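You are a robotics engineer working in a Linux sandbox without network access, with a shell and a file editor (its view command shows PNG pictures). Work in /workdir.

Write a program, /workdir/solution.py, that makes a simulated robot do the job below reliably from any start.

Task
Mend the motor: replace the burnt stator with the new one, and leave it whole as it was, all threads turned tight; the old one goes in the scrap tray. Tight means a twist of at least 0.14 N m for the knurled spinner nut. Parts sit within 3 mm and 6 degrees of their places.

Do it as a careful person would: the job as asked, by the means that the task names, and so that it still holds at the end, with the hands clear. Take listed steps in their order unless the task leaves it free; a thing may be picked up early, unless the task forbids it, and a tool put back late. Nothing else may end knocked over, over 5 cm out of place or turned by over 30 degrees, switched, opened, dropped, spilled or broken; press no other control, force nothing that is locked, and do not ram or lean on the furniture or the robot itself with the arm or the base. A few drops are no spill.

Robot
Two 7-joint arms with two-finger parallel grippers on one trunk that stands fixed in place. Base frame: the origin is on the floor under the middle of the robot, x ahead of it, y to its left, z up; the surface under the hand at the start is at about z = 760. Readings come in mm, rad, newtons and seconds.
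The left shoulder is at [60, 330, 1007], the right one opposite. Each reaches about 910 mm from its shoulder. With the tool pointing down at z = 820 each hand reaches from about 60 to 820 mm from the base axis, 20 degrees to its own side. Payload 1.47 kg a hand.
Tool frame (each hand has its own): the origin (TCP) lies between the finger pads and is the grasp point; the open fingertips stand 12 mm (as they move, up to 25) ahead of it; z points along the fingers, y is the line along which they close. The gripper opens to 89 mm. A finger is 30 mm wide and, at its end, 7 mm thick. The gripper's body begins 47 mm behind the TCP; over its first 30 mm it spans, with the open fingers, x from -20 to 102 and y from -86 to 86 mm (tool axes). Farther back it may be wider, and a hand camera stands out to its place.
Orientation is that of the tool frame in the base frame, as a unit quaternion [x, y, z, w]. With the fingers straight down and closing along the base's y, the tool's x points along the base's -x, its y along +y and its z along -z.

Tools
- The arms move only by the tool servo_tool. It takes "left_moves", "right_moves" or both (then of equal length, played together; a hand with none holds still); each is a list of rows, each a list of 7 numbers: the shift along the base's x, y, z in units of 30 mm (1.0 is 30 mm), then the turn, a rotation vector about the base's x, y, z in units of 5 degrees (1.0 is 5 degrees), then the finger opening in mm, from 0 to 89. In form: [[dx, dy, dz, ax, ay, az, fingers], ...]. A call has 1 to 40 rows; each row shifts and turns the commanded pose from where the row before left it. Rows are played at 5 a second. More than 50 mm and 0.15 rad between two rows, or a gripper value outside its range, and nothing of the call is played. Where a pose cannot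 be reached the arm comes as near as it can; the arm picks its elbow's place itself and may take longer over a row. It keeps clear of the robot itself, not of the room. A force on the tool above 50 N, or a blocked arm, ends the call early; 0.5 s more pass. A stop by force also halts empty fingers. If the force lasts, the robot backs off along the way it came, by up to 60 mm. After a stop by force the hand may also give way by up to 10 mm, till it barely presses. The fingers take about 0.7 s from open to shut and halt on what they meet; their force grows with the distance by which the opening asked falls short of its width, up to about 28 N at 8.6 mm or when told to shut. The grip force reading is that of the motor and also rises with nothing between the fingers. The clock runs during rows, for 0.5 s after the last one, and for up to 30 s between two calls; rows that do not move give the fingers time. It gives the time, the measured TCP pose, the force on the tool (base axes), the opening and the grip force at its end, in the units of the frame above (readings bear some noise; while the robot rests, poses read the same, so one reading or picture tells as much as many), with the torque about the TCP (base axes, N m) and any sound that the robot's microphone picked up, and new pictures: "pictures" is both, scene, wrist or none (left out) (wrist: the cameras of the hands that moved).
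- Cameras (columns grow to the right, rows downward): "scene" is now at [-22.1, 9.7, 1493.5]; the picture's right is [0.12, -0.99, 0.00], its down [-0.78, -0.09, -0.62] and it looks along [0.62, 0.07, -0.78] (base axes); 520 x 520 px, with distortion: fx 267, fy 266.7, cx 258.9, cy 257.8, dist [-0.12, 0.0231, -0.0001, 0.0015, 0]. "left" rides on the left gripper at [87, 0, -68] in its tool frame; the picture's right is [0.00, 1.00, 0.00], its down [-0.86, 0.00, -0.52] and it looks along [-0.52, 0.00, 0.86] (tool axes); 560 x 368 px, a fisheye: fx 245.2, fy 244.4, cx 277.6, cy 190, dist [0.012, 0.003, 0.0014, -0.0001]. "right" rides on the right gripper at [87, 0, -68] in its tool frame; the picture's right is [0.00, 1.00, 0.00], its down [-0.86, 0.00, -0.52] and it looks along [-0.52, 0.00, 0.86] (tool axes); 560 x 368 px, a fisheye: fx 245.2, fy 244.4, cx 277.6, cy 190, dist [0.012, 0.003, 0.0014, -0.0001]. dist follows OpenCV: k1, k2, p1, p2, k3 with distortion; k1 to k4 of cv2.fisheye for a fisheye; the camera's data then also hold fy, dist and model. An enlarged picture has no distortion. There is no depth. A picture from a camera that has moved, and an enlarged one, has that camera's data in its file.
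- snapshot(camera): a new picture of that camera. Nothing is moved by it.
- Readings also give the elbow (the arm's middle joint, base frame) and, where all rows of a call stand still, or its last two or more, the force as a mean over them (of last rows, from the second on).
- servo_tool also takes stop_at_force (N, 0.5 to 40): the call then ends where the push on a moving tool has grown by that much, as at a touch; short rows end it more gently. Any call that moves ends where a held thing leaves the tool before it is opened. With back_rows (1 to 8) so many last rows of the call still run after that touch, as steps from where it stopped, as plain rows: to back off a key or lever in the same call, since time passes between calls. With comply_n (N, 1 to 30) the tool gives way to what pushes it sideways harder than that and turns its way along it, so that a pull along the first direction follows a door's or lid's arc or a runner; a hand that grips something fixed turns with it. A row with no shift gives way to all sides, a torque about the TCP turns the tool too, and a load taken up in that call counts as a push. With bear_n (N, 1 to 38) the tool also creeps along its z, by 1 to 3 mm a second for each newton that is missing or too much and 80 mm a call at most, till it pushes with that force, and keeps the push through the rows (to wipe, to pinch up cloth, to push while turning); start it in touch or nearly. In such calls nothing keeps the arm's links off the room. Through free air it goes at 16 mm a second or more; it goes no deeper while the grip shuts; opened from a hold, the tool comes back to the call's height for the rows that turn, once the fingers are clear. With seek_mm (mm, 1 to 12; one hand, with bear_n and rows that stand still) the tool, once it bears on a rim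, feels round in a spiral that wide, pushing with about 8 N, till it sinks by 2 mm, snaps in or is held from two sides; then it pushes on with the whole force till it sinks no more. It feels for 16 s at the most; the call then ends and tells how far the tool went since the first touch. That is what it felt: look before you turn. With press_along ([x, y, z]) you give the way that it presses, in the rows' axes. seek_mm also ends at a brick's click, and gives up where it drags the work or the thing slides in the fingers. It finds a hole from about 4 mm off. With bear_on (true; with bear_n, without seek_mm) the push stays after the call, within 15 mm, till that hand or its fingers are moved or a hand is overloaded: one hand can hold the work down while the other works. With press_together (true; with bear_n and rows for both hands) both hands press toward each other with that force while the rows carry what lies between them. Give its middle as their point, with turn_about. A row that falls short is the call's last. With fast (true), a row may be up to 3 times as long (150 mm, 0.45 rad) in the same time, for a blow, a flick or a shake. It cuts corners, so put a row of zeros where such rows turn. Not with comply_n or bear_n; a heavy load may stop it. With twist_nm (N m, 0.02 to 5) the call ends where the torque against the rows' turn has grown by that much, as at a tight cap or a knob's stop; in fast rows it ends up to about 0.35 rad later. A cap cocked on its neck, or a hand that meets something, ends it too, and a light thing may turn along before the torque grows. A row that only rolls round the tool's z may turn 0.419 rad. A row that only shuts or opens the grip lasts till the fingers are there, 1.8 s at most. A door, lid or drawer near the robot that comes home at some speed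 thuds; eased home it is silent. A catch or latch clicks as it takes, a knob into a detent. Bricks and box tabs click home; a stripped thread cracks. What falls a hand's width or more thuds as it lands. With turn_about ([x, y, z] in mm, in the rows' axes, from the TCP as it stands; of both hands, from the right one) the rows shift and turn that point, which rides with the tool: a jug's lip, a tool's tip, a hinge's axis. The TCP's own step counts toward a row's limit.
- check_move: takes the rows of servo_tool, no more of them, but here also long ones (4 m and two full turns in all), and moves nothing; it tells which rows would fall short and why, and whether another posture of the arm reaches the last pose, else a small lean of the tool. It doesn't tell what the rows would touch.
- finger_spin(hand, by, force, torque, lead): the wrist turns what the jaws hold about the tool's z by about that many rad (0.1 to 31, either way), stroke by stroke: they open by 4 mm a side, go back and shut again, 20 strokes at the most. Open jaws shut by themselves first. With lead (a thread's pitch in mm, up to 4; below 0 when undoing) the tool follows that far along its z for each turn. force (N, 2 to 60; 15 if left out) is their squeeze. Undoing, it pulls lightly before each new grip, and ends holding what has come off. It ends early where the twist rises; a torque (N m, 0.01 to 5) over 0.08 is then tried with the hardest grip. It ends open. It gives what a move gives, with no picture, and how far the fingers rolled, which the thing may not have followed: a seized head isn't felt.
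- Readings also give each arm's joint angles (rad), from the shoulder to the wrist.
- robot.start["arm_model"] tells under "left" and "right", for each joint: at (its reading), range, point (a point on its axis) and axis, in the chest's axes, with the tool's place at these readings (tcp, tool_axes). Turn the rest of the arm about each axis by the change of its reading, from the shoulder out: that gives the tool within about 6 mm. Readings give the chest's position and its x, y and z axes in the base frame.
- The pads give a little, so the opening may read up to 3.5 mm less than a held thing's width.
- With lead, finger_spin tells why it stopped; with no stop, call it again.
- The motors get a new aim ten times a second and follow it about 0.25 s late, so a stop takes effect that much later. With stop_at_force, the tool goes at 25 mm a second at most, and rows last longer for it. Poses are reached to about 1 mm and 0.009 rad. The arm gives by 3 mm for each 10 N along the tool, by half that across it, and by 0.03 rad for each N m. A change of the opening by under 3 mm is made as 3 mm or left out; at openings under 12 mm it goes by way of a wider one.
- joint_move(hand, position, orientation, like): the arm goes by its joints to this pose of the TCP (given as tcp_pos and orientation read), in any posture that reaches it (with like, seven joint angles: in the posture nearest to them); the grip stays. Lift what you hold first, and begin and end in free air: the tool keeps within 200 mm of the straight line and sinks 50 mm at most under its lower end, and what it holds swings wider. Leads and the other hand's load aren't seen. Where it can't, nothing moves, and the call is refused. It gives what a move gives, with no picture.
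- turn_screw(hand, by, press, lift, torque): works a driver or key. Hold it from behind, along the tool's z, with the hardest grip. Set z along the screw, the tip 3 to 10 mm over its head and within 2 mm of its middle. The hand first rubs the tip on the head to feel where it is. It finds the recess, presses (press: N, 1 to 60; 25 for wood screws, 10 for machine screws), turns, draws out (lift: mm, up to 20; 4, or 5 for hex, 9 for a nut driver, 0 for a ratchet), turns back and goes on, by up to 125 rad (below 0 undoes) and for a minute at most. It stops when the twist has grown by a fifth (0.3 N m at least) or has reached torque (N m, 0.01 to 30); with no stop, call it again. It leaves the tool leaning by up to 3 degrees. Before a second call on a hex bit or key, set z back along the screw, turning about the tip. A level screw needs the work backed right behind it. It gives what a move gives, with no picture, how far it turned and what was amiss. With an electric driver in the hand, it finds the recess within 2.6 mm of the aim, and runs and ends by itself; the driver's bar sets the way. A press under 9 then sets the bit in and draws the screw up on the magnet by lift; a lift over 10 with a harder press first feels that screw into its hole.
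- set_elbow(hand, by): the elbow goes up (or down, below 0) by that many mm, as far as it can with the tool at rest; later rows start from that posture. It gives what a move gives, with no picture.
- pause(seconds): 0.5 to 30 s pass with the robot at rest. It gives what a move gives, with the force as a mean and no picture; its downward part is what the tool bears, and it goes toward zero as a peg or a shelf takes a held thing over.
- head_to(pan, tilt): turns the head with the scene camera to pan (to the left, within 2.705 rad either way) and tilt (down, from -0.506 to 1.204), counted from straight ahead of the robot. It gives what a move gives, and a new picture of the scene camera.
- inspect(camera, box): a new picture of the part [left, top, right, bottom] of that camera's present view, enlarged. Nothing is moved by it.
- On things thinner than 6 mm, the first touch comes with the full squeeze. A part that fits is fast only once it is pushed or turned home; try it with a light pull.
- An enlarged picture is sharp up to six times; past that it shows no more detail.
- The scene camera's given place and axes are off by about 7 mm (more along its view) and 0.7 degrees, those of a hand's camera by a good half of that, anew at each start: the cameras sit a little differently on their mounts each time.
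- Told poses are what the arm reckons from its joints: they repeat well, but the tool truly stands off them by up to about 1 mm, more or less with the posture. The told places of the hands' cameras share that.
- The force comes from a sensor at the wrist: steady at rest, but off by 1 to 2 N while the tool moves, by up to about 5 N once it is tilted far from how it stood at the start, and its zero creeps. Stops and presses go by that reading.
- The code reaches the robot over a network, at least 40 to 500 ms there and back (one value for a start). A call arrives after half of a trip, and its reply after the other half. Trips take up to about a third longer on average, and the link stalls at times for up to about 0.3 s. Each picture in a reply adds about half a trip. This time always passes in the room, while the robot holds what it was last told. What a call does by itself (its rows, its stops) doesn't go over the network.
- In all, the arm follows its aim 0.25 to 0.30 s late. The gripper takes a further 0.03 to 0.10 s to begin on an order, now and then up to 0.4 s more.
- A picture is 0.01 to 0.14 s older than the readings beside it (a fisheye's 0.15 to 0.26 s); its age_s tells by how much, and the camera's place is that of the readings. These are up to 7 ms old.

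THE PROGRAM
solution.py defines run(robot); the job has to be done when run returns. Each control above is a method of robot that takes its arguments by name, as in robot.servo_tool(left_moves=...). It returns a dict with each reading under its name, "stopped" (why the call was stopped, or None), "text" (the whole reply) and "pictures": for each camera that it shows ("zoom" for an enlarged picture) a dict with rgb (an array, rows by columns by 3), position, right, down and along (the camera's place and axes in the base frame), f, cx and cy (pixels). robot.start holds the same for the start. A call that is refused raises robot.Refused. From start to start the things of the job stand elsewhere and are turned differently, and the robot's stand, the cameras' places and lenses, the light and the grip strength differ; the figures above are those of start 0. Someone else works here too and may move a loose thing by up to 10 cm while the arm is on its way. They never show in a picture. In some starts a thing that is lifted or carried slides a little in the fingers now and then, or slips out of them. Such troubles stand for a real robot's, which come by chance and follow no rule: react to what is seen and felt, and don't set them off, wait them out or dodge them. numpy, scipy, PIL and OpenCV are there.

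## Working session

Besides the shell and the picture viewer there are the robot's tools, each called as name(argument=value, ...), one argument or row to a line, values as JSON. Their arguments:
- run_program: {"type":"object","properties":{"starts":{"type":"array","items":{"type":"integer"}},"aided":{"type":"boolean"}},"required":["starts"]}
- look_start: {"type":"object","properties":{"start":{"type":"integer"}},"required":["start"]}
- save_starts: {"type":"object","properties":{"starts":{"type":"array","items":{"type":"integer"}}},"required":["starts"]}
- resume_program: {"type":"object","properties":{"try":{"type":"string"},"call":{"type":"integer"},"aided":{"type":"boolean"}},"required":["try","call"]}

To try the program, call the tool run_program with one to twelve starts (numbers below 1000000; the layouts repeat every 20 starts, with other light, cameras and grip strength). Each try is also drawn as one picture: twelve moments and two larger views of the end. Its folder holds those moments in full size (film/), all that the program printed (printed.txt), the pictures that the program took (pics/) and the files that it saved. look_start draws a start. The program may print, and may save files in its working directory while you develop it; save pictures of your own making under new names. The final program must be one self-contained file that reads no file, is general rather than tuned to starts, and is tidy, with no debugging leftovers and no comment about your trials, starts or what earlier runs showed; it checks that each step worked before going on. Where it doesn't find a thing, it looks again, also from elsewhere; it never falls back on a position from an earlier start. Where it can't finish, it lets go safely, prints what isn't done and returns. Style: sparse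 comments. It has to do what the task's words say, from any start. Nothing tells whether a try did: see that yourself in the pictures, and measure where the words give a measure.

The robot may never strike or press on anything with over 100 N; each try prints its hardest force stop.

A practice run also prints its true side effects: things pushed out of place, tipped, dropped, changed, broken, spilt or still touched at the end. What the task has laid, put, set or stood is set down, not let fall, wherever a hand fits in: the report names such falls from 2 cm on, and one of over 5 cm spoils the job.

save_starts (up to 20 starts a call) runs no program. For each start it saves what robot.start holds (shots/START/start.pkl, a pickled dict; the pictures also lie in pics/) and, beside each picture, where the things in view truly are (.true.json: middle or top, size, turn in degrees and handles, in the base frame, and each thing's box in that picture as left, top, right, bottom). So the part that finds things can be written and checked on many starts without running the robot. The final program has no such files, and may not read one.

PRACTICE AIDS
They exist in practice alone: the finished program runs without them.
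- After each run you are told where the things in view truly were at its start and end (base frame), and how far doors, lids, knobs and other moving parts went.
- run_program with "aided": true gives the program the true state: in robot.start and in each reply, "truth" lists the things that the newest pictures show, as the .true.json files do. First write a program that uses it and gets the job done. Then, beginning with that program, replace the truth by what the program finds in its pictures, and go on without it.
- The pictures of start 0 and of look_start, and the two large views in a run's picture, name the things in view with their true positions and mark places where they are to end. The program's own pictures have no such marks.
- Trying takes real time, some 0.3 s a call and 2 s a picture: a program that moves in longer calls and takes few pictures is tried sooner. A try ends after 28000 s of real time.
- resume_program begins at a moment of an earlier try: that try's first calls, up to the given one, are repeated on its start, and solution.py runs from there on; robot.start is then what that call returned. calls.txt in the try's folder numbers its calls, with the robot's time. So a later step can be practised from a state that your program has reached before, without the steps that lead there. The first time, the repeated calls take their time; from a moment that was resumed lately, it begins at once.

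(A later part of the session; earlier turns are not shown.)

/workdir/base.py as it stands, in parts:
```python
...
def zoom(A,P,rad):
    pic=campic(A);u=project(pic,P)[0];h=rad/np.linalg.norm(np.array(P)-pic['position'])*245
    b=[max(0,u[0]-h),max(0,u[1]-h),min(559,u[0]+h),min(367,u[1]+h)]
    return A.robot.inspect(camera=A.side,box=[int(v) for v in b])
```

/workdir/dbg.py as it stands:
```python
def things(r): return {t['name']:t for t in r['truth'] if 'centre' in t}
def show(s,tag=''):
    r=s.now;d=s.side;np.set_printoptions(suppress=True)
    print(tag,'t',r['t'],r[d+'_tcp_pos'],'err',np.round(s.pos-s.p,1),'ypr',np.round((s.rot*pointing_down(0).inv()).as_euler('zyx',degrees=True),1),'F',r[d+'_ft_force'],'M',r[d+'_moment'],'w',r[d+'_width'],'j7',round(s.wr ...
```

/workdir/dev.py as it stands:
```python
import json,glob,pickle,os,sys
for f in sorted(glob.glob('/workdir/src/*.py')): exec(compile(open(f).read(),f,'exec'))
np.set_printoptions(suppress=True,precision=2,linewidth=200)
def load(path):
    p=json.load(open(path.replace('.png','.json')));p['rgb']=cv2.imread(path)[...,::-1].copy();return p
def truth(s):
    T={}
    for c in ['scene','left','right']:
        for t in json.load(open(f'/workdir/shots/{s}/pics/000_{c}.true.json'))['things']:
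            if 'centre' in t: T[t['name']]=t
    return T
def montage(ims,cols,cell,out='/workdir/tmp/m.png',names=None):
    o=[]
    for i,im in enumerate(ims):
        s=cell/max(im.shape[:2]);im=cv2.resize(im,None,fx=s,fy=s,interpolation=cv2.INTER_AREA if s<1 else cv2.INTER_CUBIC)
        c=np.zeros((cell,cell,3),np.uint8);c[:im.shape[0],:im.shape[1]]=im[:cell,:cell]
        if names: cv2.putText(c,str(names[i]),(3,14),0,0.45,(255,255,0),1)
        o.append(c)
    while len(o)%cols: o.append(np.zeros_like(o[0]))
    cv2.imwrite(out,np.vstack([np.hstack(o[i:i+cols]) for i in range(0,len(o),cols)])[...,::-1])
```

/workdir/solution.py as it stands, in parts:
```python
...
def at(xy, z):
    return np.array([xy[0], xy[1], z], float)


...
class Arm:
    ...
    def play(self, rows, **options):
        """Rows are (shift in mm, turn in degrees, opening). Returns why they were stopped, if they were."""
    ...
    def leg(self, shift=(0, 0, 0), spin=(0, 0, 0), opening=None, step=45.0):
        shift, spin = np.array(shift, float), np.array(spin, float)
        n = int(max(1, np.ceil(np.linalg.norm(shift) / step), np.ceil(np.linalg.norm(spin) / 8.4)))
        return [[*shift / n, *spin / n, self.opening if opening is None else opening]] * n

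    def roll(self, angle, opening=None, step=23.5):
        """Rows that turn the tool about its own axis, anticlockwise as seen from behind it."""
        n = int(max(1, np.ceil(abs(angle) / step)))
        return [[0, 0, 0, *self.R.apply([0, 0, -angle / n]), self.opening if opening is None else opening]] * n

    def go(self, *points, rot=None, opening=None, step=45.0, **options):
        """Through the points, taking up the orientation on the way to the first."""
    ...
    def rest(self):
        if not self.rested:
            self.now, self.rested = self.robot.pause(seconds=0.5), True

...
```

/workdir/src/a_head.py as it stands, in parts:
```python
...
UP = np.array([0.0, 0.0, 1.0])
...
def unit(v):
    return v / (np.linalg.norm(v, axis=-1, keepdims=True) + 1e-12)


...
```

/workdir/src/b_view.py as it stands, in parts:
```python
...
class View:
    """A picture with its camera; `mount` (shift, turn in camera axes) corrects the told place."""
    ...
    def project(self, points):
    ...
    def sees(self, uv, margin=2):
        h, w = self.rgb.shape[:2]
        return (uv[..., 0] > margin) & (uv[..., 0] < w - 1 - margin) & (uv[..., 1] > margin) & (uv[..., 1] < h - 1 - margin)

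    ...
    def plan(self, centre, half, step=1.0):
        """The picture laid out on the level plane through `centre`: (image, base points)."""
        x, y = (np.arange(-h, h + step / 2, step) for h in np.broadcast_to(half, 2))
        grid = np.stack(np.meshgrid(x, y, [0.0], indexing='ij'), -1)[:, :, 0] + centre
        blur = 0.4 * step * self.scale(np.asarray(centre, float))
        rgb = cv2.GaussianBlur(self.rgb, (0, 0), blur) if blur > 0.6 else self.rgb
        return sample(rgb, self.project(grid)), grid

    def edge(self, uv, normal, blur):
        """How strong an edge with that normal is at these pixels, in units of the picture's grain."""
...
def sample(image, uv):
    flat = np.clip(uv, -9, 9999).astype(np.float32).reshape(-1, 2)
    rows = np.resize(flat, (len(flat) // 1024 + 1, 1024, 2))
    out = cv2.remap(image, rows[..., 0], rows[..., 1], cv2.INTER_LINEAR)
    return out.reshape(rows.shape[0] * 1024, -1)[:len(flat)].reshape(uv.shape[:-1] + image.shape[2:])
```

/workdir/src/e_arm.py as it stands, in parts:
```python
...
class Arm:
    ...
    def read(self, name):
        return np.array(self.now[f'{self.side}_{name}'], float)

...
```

```bash
cd /workdir; rm src/c_stand.py; cat > src/c_shape.py <<'E'


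# ---------------------------------------------------------------- turned parts

def circle(radius, z, count):
    a = np.arange(count) * 2 * np.pi / count
    return np.stack([radius * np.cos(a), radius * np.sin(a), np.full(count, float(z))], -1)


def upright(axis):
    """The least turn that takes the vertical to `axis`."""
    side = np.cross(UP, axis) + [1e-9, 0, 0]
    return Rot.from_rotvec(unit(side) * np.arccos(np.clip(axis[2], -1, 1)))


class Shape:
    """A convex turned body. `profile` holds (radius, height) from the foot up; `rings` holds the circles that
    show as edges, each with the slopes of the faces that meet there (0 for a side, 90 for a top)."""

    def __init__(self, profile, rings):
        self.radius, self.height = np.max(profile, 0)
        self.mesh = np.vstack([circle(r, z, 72) for r, z in profile])
        self.rings = rings

    def edges(self, eye, middle, axis):
        """Points and tangents, in the base frame, of the edges seen from `eye`."""
        rot = upright(axis)
        foot = middle - axis * self.height / 2
        eye = rot.inv().apply(eye - foot)
        rays = upright(unit(UP * self.height / 2 - eye)).inv().apply(self.mesh - eye)
        flat = rays[:, :2] / rays[:, 2:]
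        hull = cv2.convexHull(flat.astype(np.float32), returnPoints=False)[:, 0]
        hull = np.append(hull, hull[0])
        run = np.append(0, np.cumsum(np.linalg.norm(np.diff(flat[hull], axis=0), axis=1)))
        stops = np.arange(72) * run[-1] / 72
        points = [np.stack([np.interp(stops, run, c) for c in self.mesh[hull].T], -1)]
        tangents = [self.mesh[hull[np.searchsorted(run, stops, 'right')]] - self.mesh[hull[np.searchsorted(run, stops, 'right') - 1]]]
        for r, z, *slopes in self.rings:
            ring = circle(r, z, 32 if r < 5 else 56)
            out = unit(ring * [1, 1, 0])
            facing = [(unit(eye - ring) * (out * np.cos(s) + UP * np.sin(s))).sum(1) > 0.15 for s in np.radians(slopes)]
            shown = np.all(facing, 0)
            points.append(ring[shown])
            tangents.append(np.cross(UP, out[shown]))
        return rot.apply(np.vstack(points)) + foot, rot.apply(unit(np.vstack(tangents)))


def trace(view, points, tangents):
    """Pixels of edge points and the edges' normals there."""
    uv = view.project(points)
    along = unit(view.project(points + 0.05 * tangents) - uv)
    return uv, along[..., ::-1] * [1, -1]


def fit(view, shape, middle, axis, slack, lean=0.01, reaches=(1.6, 0.8, 0.4)):
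    """Draws a shape onto the edges of a picture. `slack` (mm along each base axis) and `lean` (degrees) say how far
    it may plausibly be from the given pose. Returns the middle, the axis and the share of its edges that were found."""
    spread = np.array([*np.broadcast_to(slack, 3), lean, lean], float)
    scale, x = view.scale(middle), np.zeros(5)

    def tilt(x):
        return Rot.from_rotvec(upright(axis).apply([x[3], x[4], 0]), degrees=True)

    for reach in reaches:
        points, tangents = shape.edges(view.eye, middle + x[:3], tilt(x).apply(axis))
        uv, normal = trace(view, points, tangents)
        steps = np.linspace(-1, 1, 21)
        span = max(reach * scale, 1.5)
        strength = view.edge(uv[:, None] + normal[:, None] * steps[:, None] * span, normal[:, None], 1.0 + span / 12)
        peaks = (strength[:, 1:-1] >= strength[:, :-2]) & (strength[:, 1:-1] > strength[:, 2:])
        best = (np.sqrt(strength[:, 1:-1]) * peaks * (1 - 0.6 * steps[1:-1] ** 2)).argmax(1) + 1
        a, b, c = (strength[np.arange(len(uv)), best + k] for k in (-1, 0, 1))
        offset = (steps[best] + 0.05 * np.clip((c - a) / (2 * b - a - c + 1e-6), -1, 1)) * span
        weight = b / (b + 3) * peaks.any(1) * view.sees(uv)
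        target, local = uv + normal * offset[:, None], tilt(x).inv().apply(points - middle - x[:3])

        def misses(x):
            return ((view.project(tilt(x).apply(local) + middle + x[:3]) - target) * normal).sum(1) / scale

        for _ in range(5):
            miss = misses(x)
            slope = np.stack([(misses(x + d) - miss) / 0.01 for d in np.eye(5) * 0.01], 1)
            trust = weight / (1 + (miss / (0.25 * reach)) ** 2) / 0.5 ** 2
            x = x - np.linalg.solve(slope.T * trust @ slope + np.diag(spread ** -2), slope.T * trust @ miss + x / spread ** 2)
    share = np.mean(weight * (np.abs(misses(x)) < max(0.25, 0.8 / scale)))
    return middle + x[:3], tilt(x).apply(axis), share
E
cat >> dev.py <<'E'
def overlay(v,shape,m,a,zoom=None,col=(0,255,0)):
    im=v.rgb.copy();P,T=shape.edges(v.eye,m,a);uv=v.project(P)
    c=v.project(m);h=int(v.scale(m)*(shape.radius+8))
    M=np.array([[1,0,-(c[0]-h)],[0,1,-(c[1]-h)]],float)*(190/h)
    im=cv2.warpAffine(im,M,(380,380),flags=cv2.INTER_CUBIC)
    if zoom: im=(255*(im/255.)**zoom).astype(np.uint8)
    for u in uv@M[:,:2].T+M[:,2]: cv2.circle(im,(int(u[0]*16),int(u[1]*16)),12,col,-1,cv2.LINE_AA,4)
    return im
E
cat > tmp/t2.py <<'E'
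exec(open('/workdir/dev.py').read())
mount=np.load('tmp/cal0.npy')[:6]
def V(n):
    return View(load(glob.glob(f'runs/00[78]_start0/pics/{n:03d}_zoom.png')[0]),mount)
S=dict(washer=Shape([(11,0),(11,8)],[(11,8,0,90),(3.3,8,90)]),prop=Shape([(11,0),(11,11)],[(11,11,0,90),(3.3,11,90)]),
 bell=Shape([(24,0),(24,25)],[(24,25,0,90),(3.3,25,90)]),stator=Shape([(20.7,0),(20.7,16)],[(20.7,16,0,90),(6.5,16,90),(8.3,16,90)]),
 nut=Shape([(12,0),(12,12)]+[(11.5*np.cos(t),12+16*np.sin(t)) for t in np.linspace(0,1.5,8)],[(12,12,0,20)]))
C=[(56,'nut',(501.6,296,783)),(51,'nut',(501.8,296.1,787.5)),(47,'nut',(557,146,892)),(77,'washer',(502.9,354.9,773)),(72,'washer',(502.9,355.4,778)),(68,'washer',(556.8,145.6,884)),(97,'prop',(607.2,360.4,774.5)),(93,'prop',(607.4,360.5,780)),(118,'bell',(512.5,420.4,781.5)),(110,'bell',(557,146,892.5)),(150,'stator',(460,29,777)),(131,'stator',(557,146,888)),(122,'stator',(557,146,828)),(147,'stator',(577,-114,781)),(156,'stator',(557,146,888)),(59,'washer',(557,146,859))]
ims=[]
for n,k,m in C:
    v=V(n);m0=np.array(m,float);m,a,s=fit(v,S[k],m0,UP,5,reaches=(4,3,1.6,.8,.4));print(n,k,m-m0,round(s,2),round(v.scale(m),1));ims.append(overlay(v,S[k],m,a,.6))
montage(ims,4,380,names=[c[0] for c in C])
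E
python tmp/t2.py
```

```text
56 nut [-0.9  -0.49 -2.56] 0.57 6.8
51 nut [-0.85 -1.65 -3.53] 0.61 6.4
47 nut [-0.92 -1.84  1.37] 0.46 8.5
77 washer [-0.44 -0.04 -0.85] 0.86 6.5
72 washer [-0.46 -1.36 -0.9 ] 0.79 6.1
68 washer [-0.34 -0.5  -0.88] 0.83 5.9
97 prop [-0.32 -0.03 -0.27] 0.79 6.6
93 prop [-0.96 -1.36 -1.74] 0.6 6.1
118 bell [-0.9   1.13  0.72] 0.79 6.9
110 bell [-0.65  0.58  0.41] 0.76 6.4
150 stator [ -1.02  -5.72 -13.7 ] 0.31 6.2
131 stator [-0.14 -5.39 -4.77] 0.33 5.8
122 stator [-0.46 -3.1  -6.97] 0.3 5.6
147 stator [ -0.26  -4.7  -11.37] 0.27 3.4
156 stator [-0.18 -4.8  -5.51] 0.31 6.3
59 washer [-0.54 -0.21  0.41] 0.66 5.6
```

View /workdir/tmp/m.png

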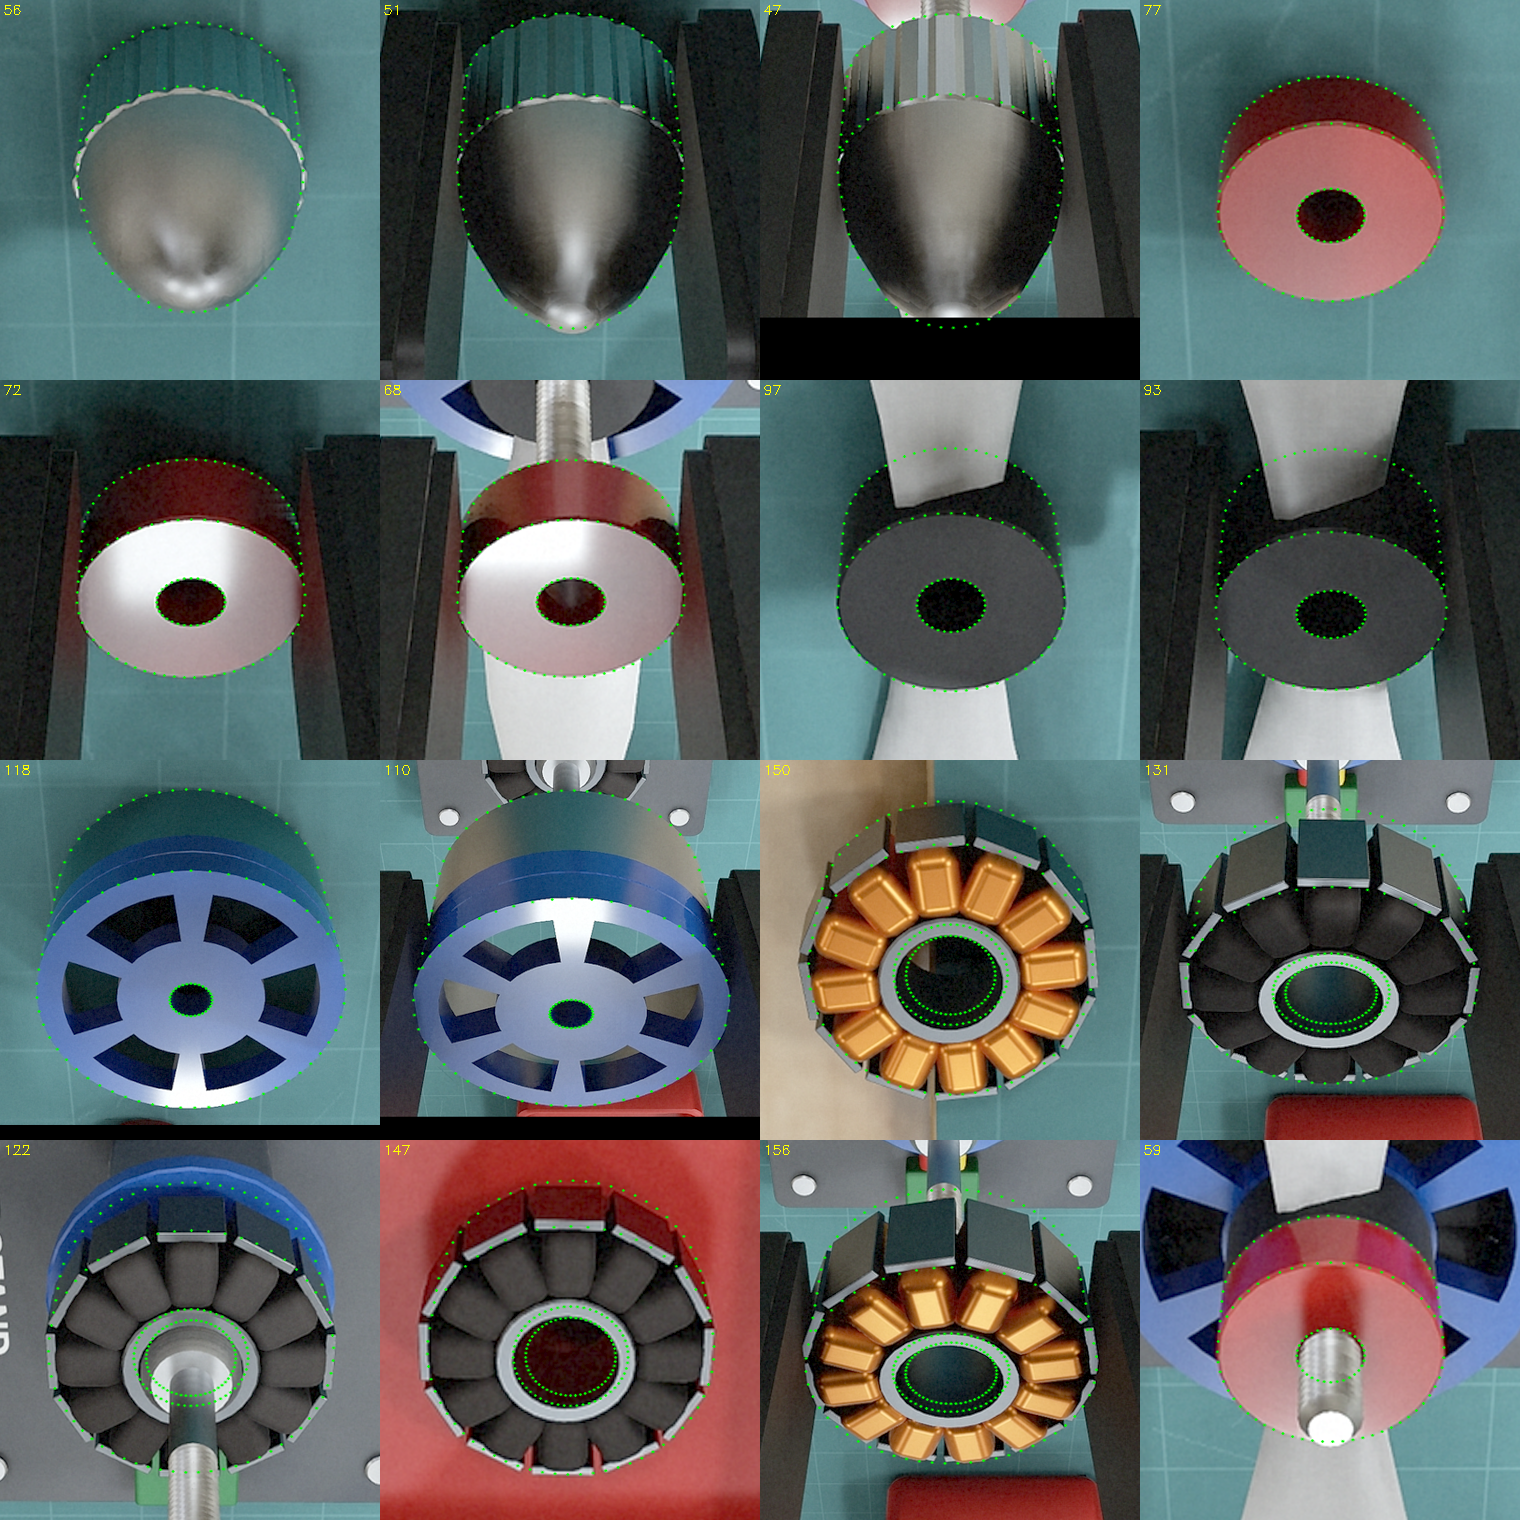

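```bash
cd /workdir; cat > tmp/t3.py <<'E'
exec(open('/workdir/tmp/t2.py').read().split("S=dict")[0])
from scipy.optimize import minimize
def score(v,S,m,blur=1.4):
    P,T=S.edges(v.eye,m,UP);uv,n=trace(v,P,T);e=v.edge(uv,n,blur)*v.sees(uv);return np.sum(e/(e+8))
# rings only, z fixed at truth
C=[(150,(460,29,777)),(131,(557,146,888)),(147,(577,-114,781)),(156,(557,146,888)),(153,(460,29,777))]
out=[]
for n,m in C:
    v=V(n);m=np.array(m,float)
    im,g=v.plan(m+[0,0,8],26,.125)
    best=max(((sum(v.edge(*trace(v,circle(r,0,48)+m+[dx,dy,8],np.cross(UP,circle(1,0,48))),2).clip(0,15).mean() for r in (7.5,9.6)),dx,dy) for dx in np.arange(-3,3,.15) for dy in np.arange(-3,3,.15)))
    c=m+[best[1],best[2],0];out.append((v,c))
    rs=np.arange(6,12,.05);e=np.array([v.edge(*trace(v,circle(r,0,48)+c+[0,0,8],np.cross(UP,circle(1,0,48))),1.2).mean() for r in rs])
    print(n,best,[round(rs[i],2) for i in range(1,len(rs)-1) if e[i]>e[i-1] and e[i]>e[i+1] and e[i]>.4*e.max()])
def st(p): return Shape([(p[0],p[1]),(p[0],p[2])],[(p[0],p[2],0,90),(p[3],p[2],90)])
res=sorted(((sum(score(v,st((r,z0,z1,r-w)),c,2) for v,c in out),r,z0,z1,w) for r in (20.3,20.5,20.7) for z0 in (0,1,2,3) for z1 in (13,13.5,14,14.5,15,16) for w in (1,1.3,1.6)),reverse=True)
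print(np.array(res[:6]))
# nut
NC=[(56,(501.1,295.8,783)),(51,(501.2,295.8,787.5)),(47,(556.5,145.5,892))]
def nut(p): return Shape([(p[0],0),(p[0],p[1])]+[(p[2]*(1-t**p[3])**p[4]+1e-3,p[1]+(28-p[1])*t) for t in (0,.15,.3,.45,.6,.72,.82,.9,.95,.985,1)],[(p[0],p[1],0,20),(p[2],p[1],20)])
VS=[V(n) for n,m in NC]
def cost(x,blur): return -sum(score(v,nut(x[:5]),np.array(m)+[x[5+2*i],x[6+2*i],0],blur) for i,(v,(n,m)) in enumerate(zip(VS,NC)))
x=np.array([12,12,11.5,2,.6,0,0,0,0,0,0.])
for blur in (5,3,1.6):
    x=minimize(cost,x,args=(blur,),method='Powell',options=dict(maxiter=4,direc=np.eye(11)*.1)).x;print(x,cost(x,blur))
montage([overlay(v,nut(x[:5]),np.array(m)+[x[5+2*i],x[6+2*i],0],UP,.6) for i,(v,(n,m)) in enumerate(zip(VS,NC))]+[overlay(v,st((res[0][1],res[0][2],res[0][3],res[0][1]-res[0][4])),c+[0,0,-8+res[0][3]/2],UP,.6) for v,c in out],4,380)
E
python tmp/t3.py
```

```text
150 (np.float64(30.0), np.float64(-1.200000000000001), np.float64(0.7499999999999978)) [np.float64(7.3), np.float64(9.5), np.float64(10.15)]
131 (np.float64(30.0), np.float64(-0.3000000000000016), np.float64(-1.0500000000000012)) [np.float64(7.35), np.float64(9.55)]
147 (np.float64(30.0), np.float64(-0.6000000000000014), np.float64(1.3499999999999979)) [np.float64(7.15), np.float64(9.35)]
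156 (np.float64(29.66942156452174), np.float64(-0.4500000000000015), np.float64(0.29999999999999805)) [np.float64(7.25), np.float64(9.3)]
153 (np.float64(29.830071692286197), np.float64(-0.3000000000000016), np.float64(-0.4500000000000015)) [np.float64(7.3), np.float64(9.45)]
[[380.03  20.3    1.    13.     1.  ]
 [378.61  20.3    1.    13.     1.3 ]
 [372.    20.5    1.    13.     1.3 ]
 [368.99  20.3    0.    13.     1.  ]
 [367.95  20.3    1.    13.5    1.3 ]
 [367.57  20.3    0.    13.     1.3 ]]/workdir/tmp/t3.py:20: RuntimeWarning: divide by zero encountered in scalar power
  def nut(p): return Shape([(p[0],0),(p[0],p[1])]+[(p[2]*(1-t**p[3])**p[4]+1e-3,p[1]+(28-p[1])*t) for t in (0,.15,.3,.45,.6,.72,.82,.9,.95,.985,1)],[(p[0],p[1],0,20),(p[2],p[1],20)])
/workdir/tmp/t3.py:20: RuntimeWarning: invalid value encountered in scalar power
  def nut(p): return Shape([(p[0],0),(p[0],p[1])]+[(p[2]*(1-t**p[3])**p[4]+1e-3,p[1]+(28-p[1])*t) for t in (0,.15,.3,.45,.6,.72,.82,.9,.95,.985,1)],[(p[0],p[1],0,20),(p[2],p[1],20)])
/workdir/src/c_shape.py:7: RuntimeWarning: invalid value encountered in multiply
  return np.stack([radius * np.cos(a), radius * np.sin(a), np.full(count, float(z))], -1)
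/workdir/src/c_shape.py:30: RuntimeWarning: invalid value encountered in matmul
  rays = upright(unit(UP * self.height / 2 - eye)).inv().apply(self.mesh - eye)
/workdir/src/c_shape.py:31: RuntimeWarning: invalid value encountered in divide
  flat = rays[:, :2] / rays[:, 2:]
Traceback (most recent call last):
  File "/workdir/tmp/t3.py", line 25, in <module>
    x=minimize(cost,x,args=(blur,),method='Powell',options=dict(maxiter=4,direc=np.eye(11)*.1)).x;print(x,cost(x,blur))
      ~~~~~~~~^^^^^^^^^^^^^^^^^^^^^^^^^^^^^^^^^^^^^^^^^^^^^^^^^^^^^^^^^^^^^^^^^^^^^^^^^^^^^^^^^
  File "/workdir/tmp/t3.py", line 22, in cost
    def cost(x,blur): return -sum(score(v,nut(x[:5]),np.array(m)+[x[5+2*i],x[6+2*i],0],blur) for i,(v,(n,m)) in enumerate(zip(VS,NC)))
                              ~~~^^^^^^^^^^^^^^^^^^^^^^^^^^^^^^^^^^^^^^^^^^^^^^^^^^^^^^^^^^^^^^^^^^^^^^^^^^^^^^^^^^^^^^^^^^^^^^^^^^^^^
  File "/workdir/tmp/t3.py", line 22, in <genexpr>
    def cost(x,blur): return -sum(score(v,nut(x[:5]),np.array(m)+[x[5+2*i],x[6+2*i],0],blur) for i,(v,(n,m)) in enumerate(zip(VS,NC)))
                                  ~~~~~^^^^^^^^^^^^^^^^^^^^^^^^^^^^^^^^^^^^^^^^^^^^^^^^^^^^^
  File "/workdir/tmp/t3.py", line 4, in score
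    P,T=S.edges(v.eye,m,UP);uv,n=trace(v,P,T);e=v.edge(uv,n,blur)*v.sees(uv);return np.sum(e/(e+8))
        ~~~~~~~^^^^^^^^^^^^
  File "/workdir/src/c_shape.py", line 37, in edges
    tangents = [self.mesh[hull[np.searchsorted(run, stops, 'right')]] - self.mesh[hull[np.searchsorted(run, stops, 'right') - 1]]]
                          ~~~~^^^^^^^^^^^^^^^^^^^^^^^^^^^^^^^^^^^^^^
IndexError: index 2 is out of bounds for axis 0 with size 2
```

View /workdir/tmp/m.png

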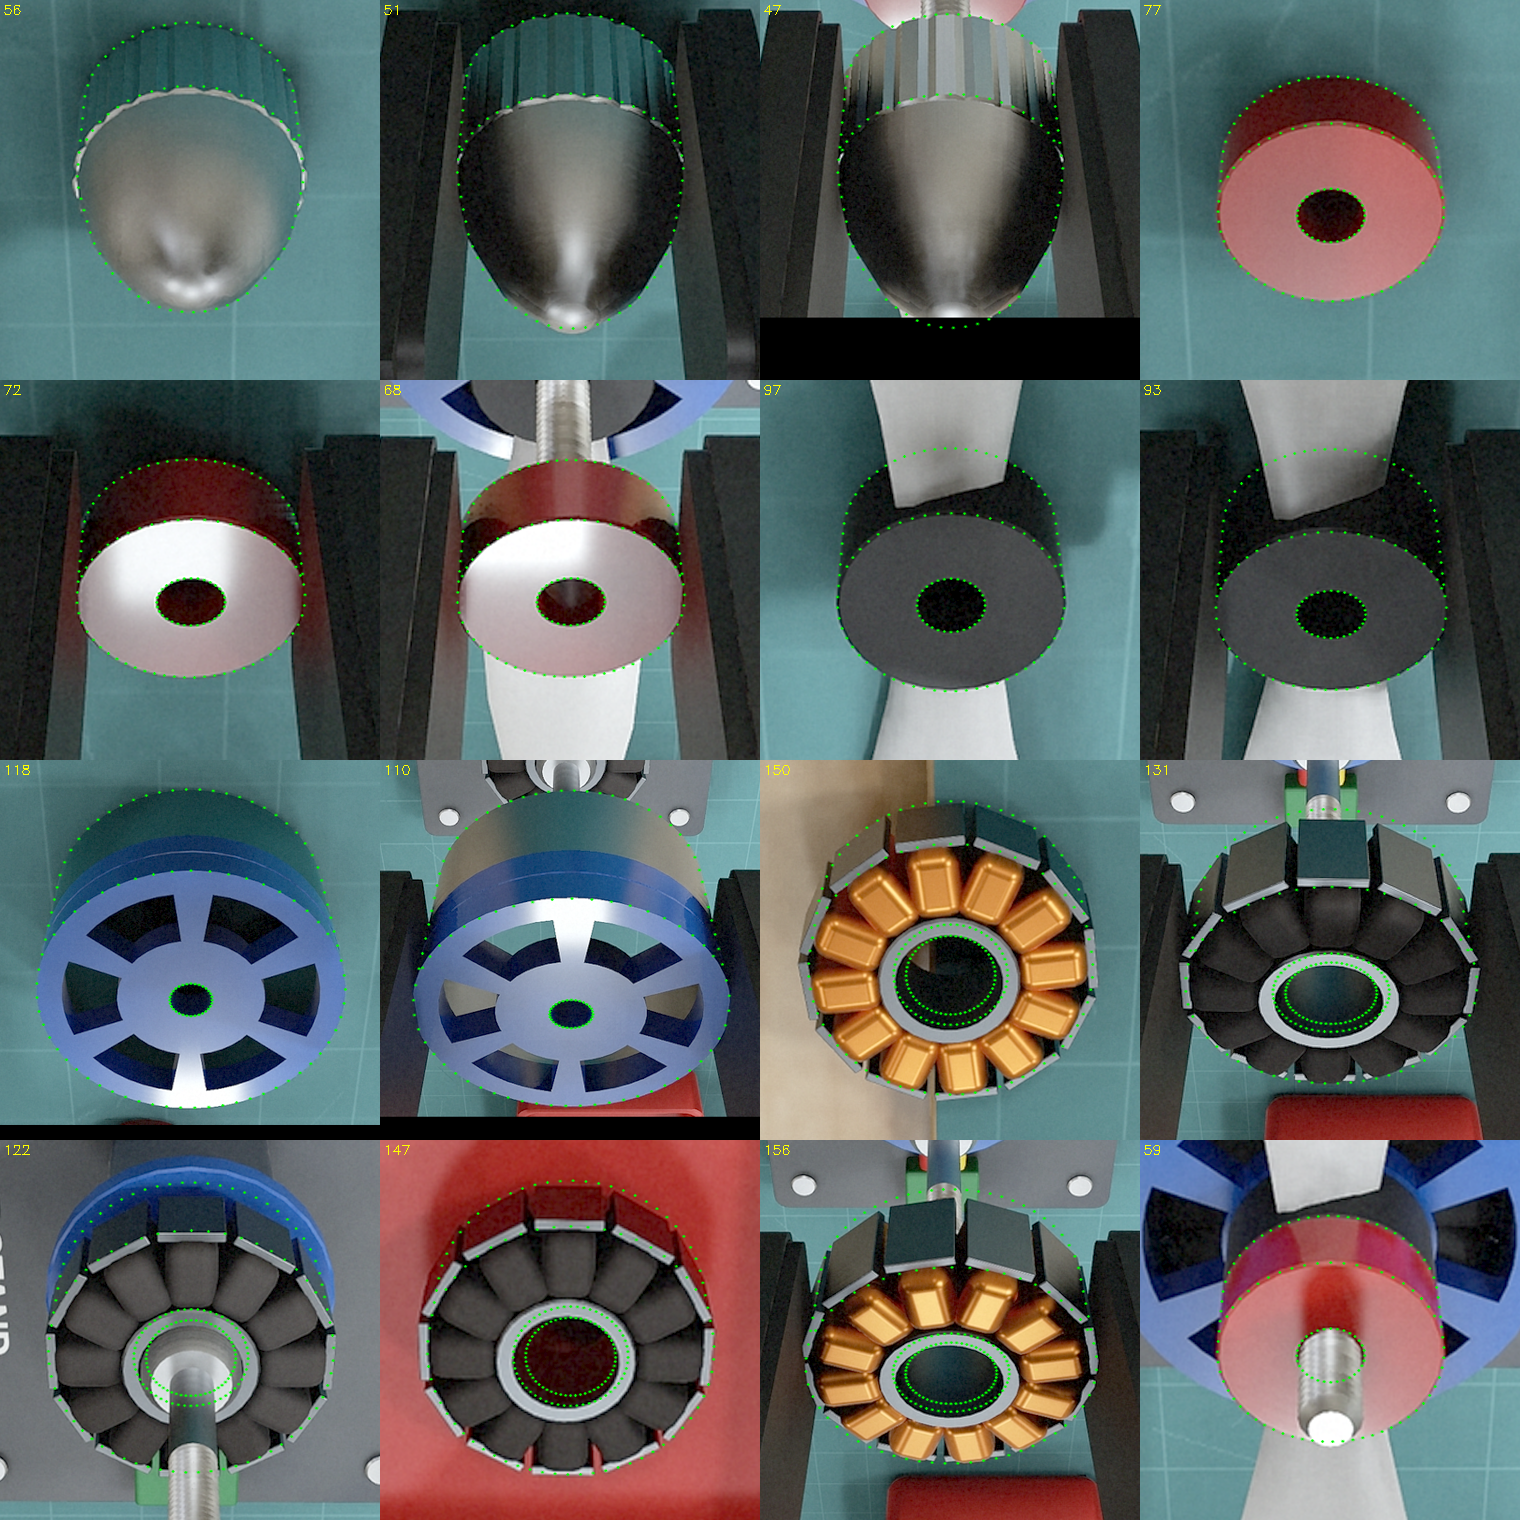

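```bash
cd /workdir; cat > tmp/t3.py <<'E'
exec(open('/workdir/tmp/t2.py').read().split("S=dict")[0])
def score(v,S,m,blur=1.4):
    P,T=S.edges(v.eye,m,UP);uv,n=trace(v,P,T);e=v.edge(uv,n,blur)*v.sees(uv);return np.mean(e/(e+8))
def climb(f,x,st):
    x=np.array(x,float)
    for blur,k in ((5,2),(3,1),(1.8,.5),(1.4,.25)):
        b=f(x,blur)
        for it in range(6):
            b0=b
            for i in range(len(x)):
                for s in (1,-1):
                    y=x.copy();y[i]+=s*k*st[i];c=f(y,blur)
                    if c>b: x,b=y,c
            if b==b0: break
        print(x,b)
    return x
C=[(150,(458.8,29.7,777)),(131,(556.7,145,888)),(147,(576.4,-112.7,781)),(156,(556.5,146.3,888)),(153,(459.7,28.5,777))]
SV=[V(n) for n,m in C]
def st(p): return Shape([(9.5,0),(p[0],p[1]),(p[0],p[2]),(9.5,16)],[(p[0],p[2],0,90),(p[3],p[2],90),(7.3,16,90),(9.5,16,90)])
xs=climb(lambda x,b:sum(score(v,st(x),np.array(m)+[x[4+2*i],x[5+2*i],0],b) for i,(v,(n,m)) in enumerate(zip(SV,C))),[20.4,2,14.3,19.3]+[0]*10,[.1,.3,.2,.1]+[.1]*10)
NC=[(56,(501.1,295.8,783)),(51,(501.2,295.8,787.5)),(47,(556.5,145.5,892))]
def nut(p): return Shape([(p[0],0),(p[0],p[1])]+[(p[2]*(1-t**p[3])**p[4]+1e-3,p[1]+(28-p[1])*t) for t in (0,.15,.3,.45,.6,.72,.82,.9,.95,.985,1)],[(p[0],p[1],0,20),(p[2],p[1],20)])
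VS=[V(n) for n,m in NC]
x=climb(lambda x,b:sum(score(v,nut(x[:5]),np.array(m)+[x[5+2*i],x[6+2*i],0],b) for i,(v,(n,m)) in enumerate(zip(VS,NC))),[12,11,11.5,2,.6]+[0]*6,[.1,.25,.1,.1,.03]+[.15]*6)
montage([overlay(v,nut(x[:5]),np.array(m)+[x[5+2*i],x[6+2*i],0],UP,.6) for i,(v,(n,m)) in enumerate(zip(VS,NC))]+[overlay(v,st(xs),np.array(m)+[xs[4+2*i],xs[5+2*i],0],UP,.6) for i,(v,(n,m)) in enumerate(zip(SV,C))],4,380)
E
rm tmp/m.png; python tmp/t3.py
```

```text
[20.2  2.  14.3 19.1  0.   0.  -0.2 -0.2 -0.4 -0.2  0.   0.   0.   0. ] 2.8675968373245855
[20.2  1.7 14.1 19.1 -0.1 -0.1 -0.2 -0.4 -0.3 -0.4  0.1  0.  -0.1  0. ] 3.323541285011359
[20.35  2.   13.8  19.15 -0.1  -0.15 -0.3  -0.25 -0.4  -0.5   0.1  -0.15 -0.2   0.25] 3.4290685736822897
[20.33  2.   13.8  19.13 -0.08 -0.18 -0.33 -0.2  -0.35 -0.42  0.08 -0.13 -0.18  0.25] 3.386709645730907
[12.2  10.5  12.1   1.6   0.72 -0.9   0.9   0.    0.9  -0.6   1.2 ] 0.9982153600491545
[12.1  10.75 12.    1.5   0.69 -0.9   0.75 -0.15  1.2  -0.6   1.35] 1.1317115883417883
[12.   11.   11.95  1.5   0.69 -0.75  0.6  -0.22  1.27 -0.38  1.5 ] 1.156335417994219
[11.92 11.12 11.9   1.5   0.68 -0.79  0.6  -0.22  1.43 -0.38  1.65] 1.1547779983393984
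```

View /workdir/tmp/m.png

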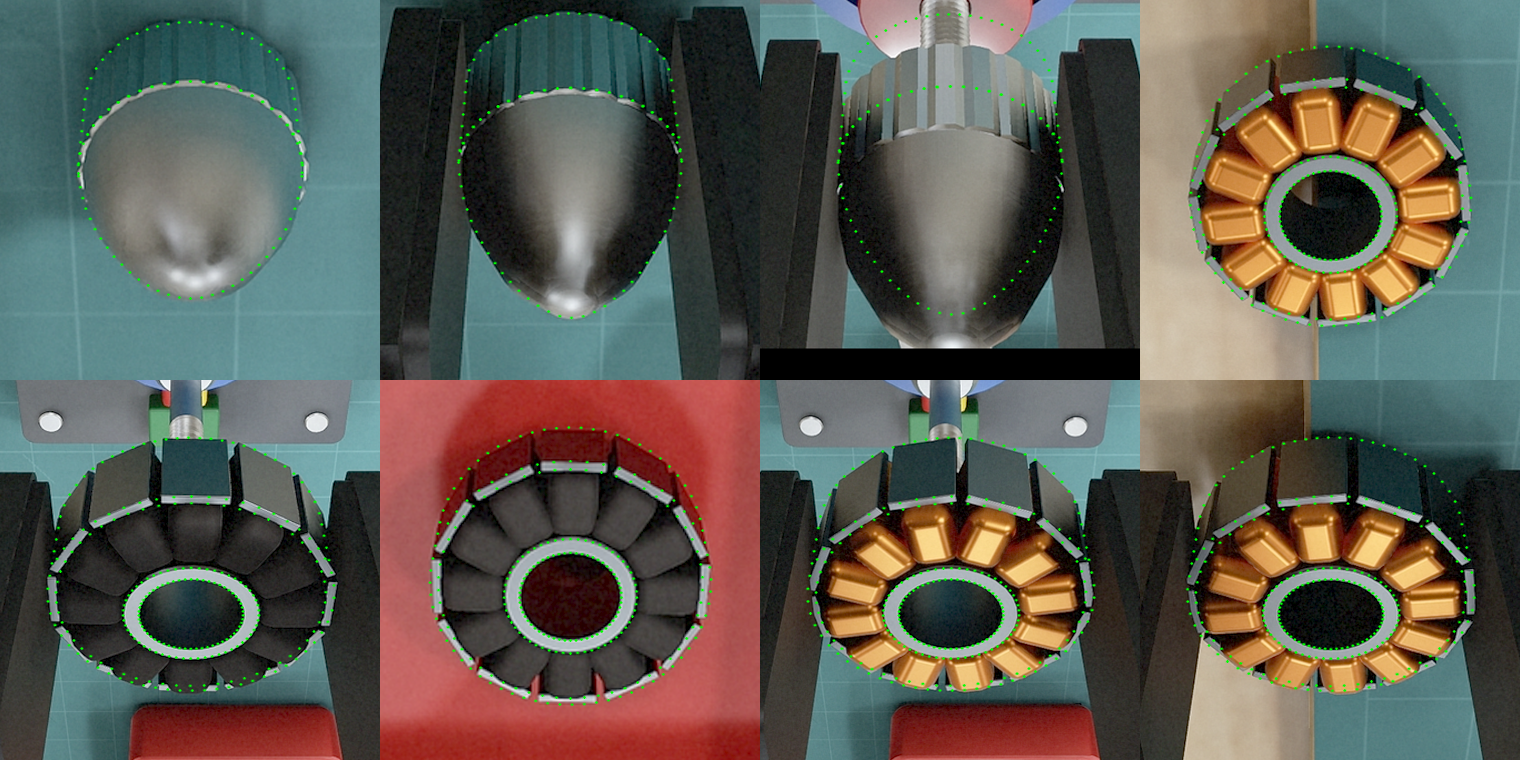

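```bash
cd /workdir; cat > e.py <<'E'
def run(robot):
    L=Arm(robot,'left');R=Arm(robot,'right')
    print(robot.start['arm_model']['right']['axis'][-1],robot.start['arm_model']['left']['axis'][-1])
    R.go([350,-420,1100]);show(R)
    R.play(R.roll(-60));show(R)
    L.go([450,100,1100],opening=56);show(L)
    r=robot.head_to(pan=0.2,tilt=0.6);v=View(r['pictures']['scene'])
    def z(p,rad):
        c=v.project(np.array(p,float));h=rad*v.scale(np.array(p,float));r=robot.inspect(camera='scene',box=[int(c[0]-h),int(c[1]-h),int(c[0]+h),int(c[1]+h)])
        for t in r['truth']: print(t)
    z([450,100,1140],130)
    L.play(L.roll(90));show(L);L.rest();z([450,100,1140],130)
    L.play(L.roll(90,opening=36));show(L);L.rest();z([450,100,1140],130)
    L.play(L.roll(90));L.go([607,150,1050]);show(L);r=robot.snapshot(camera='left')
    L.go([607,60,930]);show(L)
    for i in range(5):
        L.play(L.leg(at([607,60],930)-L.pos));show(L,'fix');print(np.round(L.pos-[607,60,930],1))
    L.rest();print(np.round(L.pos-[607,60,930],1))
    r=robot.snapshot(camera='left')
    for t in r['truth']: print(t)
E
cat src/*.py dbg.py e.py > solution.py
```

```text
(no output)
```

run_program(
  starts=[15],
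  aided=true,
)

```text
start 15: the program ran to its end; ended at 31 s after 22 calls; force stops 0; side effects: none; picture: runs/014_start15/film.png
truly, at the start (base frame, mm): new stator middle [703.0, 40.0, 777.0], turned -176.0 degrees; motor bell middle [607.0, 46.0, 831.0], turned -90.0 degrees; long carbon propeller middle [607.0, 46.0, 849.0], turned -90.0 degrees; knurled spinner nut middle [607.0, 46.0, 877.0], turned -90.0 degrees; scrap tray top [573.0, -114.0, 773.0], turned -51.0 degrees; scrap tray middle [573.0, -114.0, 781.0], turned -51.0 degrees; thrust stand middle [607.0, 46.0, 821.0], turned -90.0 degrees; teal kit board middle [607.0, 46.0, 764.0], turned -90.0 degrees
truly, at the end (base frame, mm): new stator middle [703.0, 40.0, 777.0], turned -176.0 degrees; motor bell middle [607.0, 46.0, 831.0], turned -90.0 degrees; long carbon propeller middle [607.0, 46.0, 849.0], turned -90.0 degrees; red drive washer middle [607.0, 46.0, 859.0], turned -90.0 degrees; knurled spinner nut middle [607.0, 46.0, 877.0], turned -90.0 degrees; burnt stator middle [607.0, 46.0, 828.0], turned -90.0 degrees; scrap tray top [573.0, -114.0, 773.0], turned -51.0 degrees; thrust stand middle [607.0, 46.0, 821.0], turned -90.0 degrees; teal kit board middle [607.0, 46.0, 764.0], turned -90.0 degrees; motor leaflet middle [825.0, 46.0, 875.0], turned -90.0 degrees; scrap tray middle [573.0, -114.0, 781.0], turned -51.0 degrees; remote's PHOTO button middle [800.0, 271.0, 793.0], slid to -0.0 (shut 0.0, open 2.0); lid middle [784.0, -205.0, 866.0], turned -90.0 degrees; remote's COMPASS button middle [797.0, 299.0, 793.0], slid to -0.0 (shut 0.0, open 2.0); propeller tub middle [784.0, -205.0, 814.0], turned -90.0 degrees; yaw stick middle [845.0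, 274.0, 810.0], turned to -0.0 degrees (shut 0.0, open 25.0)
truly, parts that move: remote's PHOTO button slides from 0 (shut) to 2 (open) mm: -0 at the start, -0 to -0 on the way, -0 at the end; remote's COMPASS button slides from 0 (shut) to 2 (open) mm: -0 at the start, -0 to -0 on the way, -0 at the end; yaw stick turns from 0 (shut) to 25 (open) degrees: -0 at the start, -0 to -0 on the way, -0 at the end; remote's LEVEL button slides from 0 (shut) to 2 (open) mm: -0 at the start, -0 to -0 on the way, -0 at the end; remote's MOTORS button slides from 0 (shut) to 2 (open) mm: -0 at the start, -0 to -0 on the way, -0 at the end; camera tilt slider slides from 0 (shut) to 32 (open) mm: 0 at the start, 0 to 0 on the way, 0 at the end
1 -0.3] ypr [-90.1   0.   -0. ] F [0.6, 0.1, -0.1] M [-0.02, 0.09, 0.0] w 35.9 j7 111 
[ 0.2 -0.8 -0.5]
[ 0.2 -0.7 -0.4]
{'name': 'new stator', 'centre': [703.0, 40.0, 777.0], 'size': [41.0, 41.0, 16.0], 'yaw': -176.0, 'tilt': 0, 'foot_top_z': [769.0, 785.0]}
{'name': 'motor bell', 'centre': [607.0, 46.0, 831.0], 'size': [48.0, 48.0, 25.0], 'yaw': -90.0, 'tilt': 0, 'foot_top_z': [819.0, 844.0]}
{'name': 'long carbon propeller', 'centre': [607.0, 46.0, 849.0], 'size': [216.0, 23.0, 11.0], 'yaw': -90.0, 'tilt': 0, 'foot_top_z': [844.0, 855.0]}
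{'name': 'red drive washer', 'centre': [607.0, 46.0, 859.0], 'size': [22.0, 22.0, 8.0], 'yaw': -90.0, 'tilt': 0, 'foot_top_z': [855.0, 863.0]}
{'name': 'knurled spinner nut', 'centre': [607.0, 46.0, 877.0], 'size': [24.0, 24.0, 28.0], 'yaw': -90.0, 'tilt': 0, 'foot_top_z': [863.0, 891.0]}
{'name': 'burnt stator', 'centre': [607.0, 46.0, 828.0], 'size': [41.0, 41.0, 16.0], 'yaw': -90.0, 'tilt': 0, 'foot_top_z': [820.0, 836.0]}
{'name': 'scrap tray', 'top': [573.0, -114.0, 773.0], 'size': [94.0, 78.0], 'yaw': -51.0}
{'name': 'thrust stand', 'centre': [607.0, 46.0, 821.0], 'size': [130.0, 96.0, 104.0], 'yaw': -90.0, 'tilt': 0, 'foot_top_z': [769.0, 873.0]}
{'name': 'teal kit board', 'centre': [607.0, 46.0, 764.0], 'size': [660.0, 200.0, 9.0], 'yaw': -90.0, 'tilt': 0, 'foot_top_z': [760.0, 769.0]}
{'name': 'motor leaflet', 'centre': [825.0, 46.0, 875.0], 'size': [360.0, 173.0, 231.0], 'yaw': -90.0, 'tilt': 0, 'foot_top_z': [760.0, 991.0]}
{'name': 'scrap tray', 'centre': [573.0, -114.0, 781.0], 'size': [100.0, 84.0, 24.0], 'yaw': -51.0, 'tilt': 0, 'foot_top_z': [769.0, 793.0]}
{'name': "remote's PHOTO button", 'centre': [800.0, 271.0, 793.0], 'handles': [[800.0, 271.0, 794.0]], 'moves': 'slides', 'axis': [0.0, 0.0, -1.0], 'now': -0.0, 'shut_open': [0.0, 2.0]}
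{'name': 'lid', 'centre': [784.0, -205.0, 866.0], 'size': [118.0, 118.0, 10.0], 'yaw': -90.0, 'tilt': 0, 'foot_top_z': [861.0, 871.0]}
{'name': "remote's COMPASS button", 'centre': [797.0, 299.0, 793.0], 'handles': [[797.0, 299.0, 794.0]], 'moves': 'slides', 'axis': [0.0, 0.0, -1.0], 'now': -0.0, 'shut_open': [0.0, 2.0]}
{'name': 'propeller tub', 'centre': [784.0, -205.0, 814.0], 'size': [110.0, 110.0, 107.0], 'yaw': -90.0, 'tilt': 0, 'foot_top_z': [760.0, 867.0]}
{'name': 'yaw stick', 'centre': [845.0, 274.0, 810.0], 'handles': [[845.0, 274.0, 812.0]], 'moves': 'turns', 'axis': [0.99, 0.12, 0.0], 'pivot': [845.0, 274.0, 791.0], 'now': -0.0, 'shut_open': [0.0, 25.0]}
```

```bash
cd /workdir; grep -v "^{" runs/014_start15/printed.txt | cut -c1-150; ls runs/014_start15/pics | grep png; cat > tmp/t4.py <<'E'
exec(open('/workdir/dev.py').read())
fs=sorted(glob.glob('runs/014_start15/pics/*zoom.png'));ims=[]
for f,x in zip(fs,(440,450,440)):
    v=View(load(f));y=np.arange(130,-130,-.5);z=np.arange(200,-60,-.5)
    Y,Z=np.meshgrid(y,z);P=np.stack([np.full_like(Y,x),Y+100,Z+1100],-1);im=sample(v.rgb,v.project(P)).copy()
    for k in range(0,520,40): cv2.line(im,(k+20,0),(k+20,519),(0,200,0),1);cv2.line(im,(0,k),(519,k),(0,200,0),1)
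    cv2.circle(im,(260,400),4,(255,0,0),-1);ims.append(im)
ims.append(load(sorted(glob.glob('runs/014_start15/pics/*left.png'))[1])['rgb'])
montage(ims,2,520)
E
python tmp/t4.py
```

```text
[-0.0002, 0.0001, -1.0] [0.0, -0.0006, 1.0]
 t 3.0 [350.2, -418.8, 1100.6] err [0.2 1.  0.6] ypr [ 0.  0. -0.] F [-0.1, -0.2, -0.1] M [0.03, -0.01, 0.0] w 88.8 j7 165 
 t 5.4 [349.7, -420.1, 1099.7] err [-0.3 -0.3 -0.3] ypr [-60.    0.1  -0.1] F [-0.2, 0.1, 0.1] M [-0.01, -0.02, -0.01] w 88.8 j7 115 
 t 7.1 [449.8, 100.4, 1099.4] err [-0.2  0.4 -0.6] ypr [-0.   0.1  0.1] F [0.1, -0.3, 0.1] M [0.03, 0.02, -0.01] w 55.9 j7 -147 
 t 11.2 [449.9, 100.3, 1099.6] err [-0.1  0.3 -0.4] ypr [90.3  0.1  0.1] F [-0.2, -0.3, 0.2] M [0.04, -0.03, 0.0] w 55.9 j7 -57 
 t 15.1 [449.9, 100.3, 1099.8] err [-0.1  0.3 -0.2] ypr [-180.     0.1   -0. ] F [0.2, -0.4, 0.0] M [0.06, 0.04, -0.02] w 35.9 j7 32 
 t 20.6 [607.0, 150.3, 1050.7] err [0.  0.3 0.7] ypr [-90.1   0.   -0. ] F [0.1, -0.7, 0.7] M [0.1, 0.02, 0.0] w 35.9 j7 104 
 t 23.1 [607.6, 60.6, 930.0] err [0.6 0.6 0. ] ypr [-90.1  -0.1   0.1] F [0.2, 0.1, 0.4] M [-0.02, 0.02, -0.01] w 35.9 j7 111 
fix t 24.2 [606.0, 60.1, 929.4] err [-0.4  0.7 -0.6] ypr [-90.1   0.   -0. ] F [0.0, 0.0, 0.2] M [0.0, 0.01, 0.0] w 35.9 j7 111 
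[-1.   0.1 -0.6]
fix t 25.4 [607.2, 59.3, 930.8] err [-0.2  0.   0.2] ypr [-90.1  -0.2  -0. ] F [-0.3, -0.2, -0.3] M [0.04, -0.04, -0.01] w 35.9 j7 111 
[ 0.2 -0.7  0.8]
fix t 26.6 [606.9, 60.5, 929.4] err [-0.3  0.5 -0.4] ypr [-90.1   0.   -0. ] F [0.1, -0.1, 0.4] M [0.01, 0.02, 0.0] w 35.9 j7 111 
[-0.1  0.5 -0.6]
fix t 27.8 [607.1, 60.2, 930.6] err [-0.2  0.7  0.2] ypr [-90.1  -0.2  -0. ] F [0.0, -0.1, 0.2] M [0.02, 0.01, -0.01] w 35.9 j7 111 
[0.1 0.2 0.6]
fix t 29.0 [607.2, 59.2, 929.5] err [ 0.  -0.1 -0.3] ypr [-90.1   0.   -0. ] F [0.6, 0.1, -0.1] M [-0.02, 0.09, 0.0] w 35.9 j7 111 
[ 0.2 -0.8 -0.5]
[ 0.2 -0.7 -0.4]
000_left.png
000_right.png
000_scene.png
005_scene.png
006_zoom.png
009_zoom.png
013_zoom.png
017_left.png
026_left.png
```

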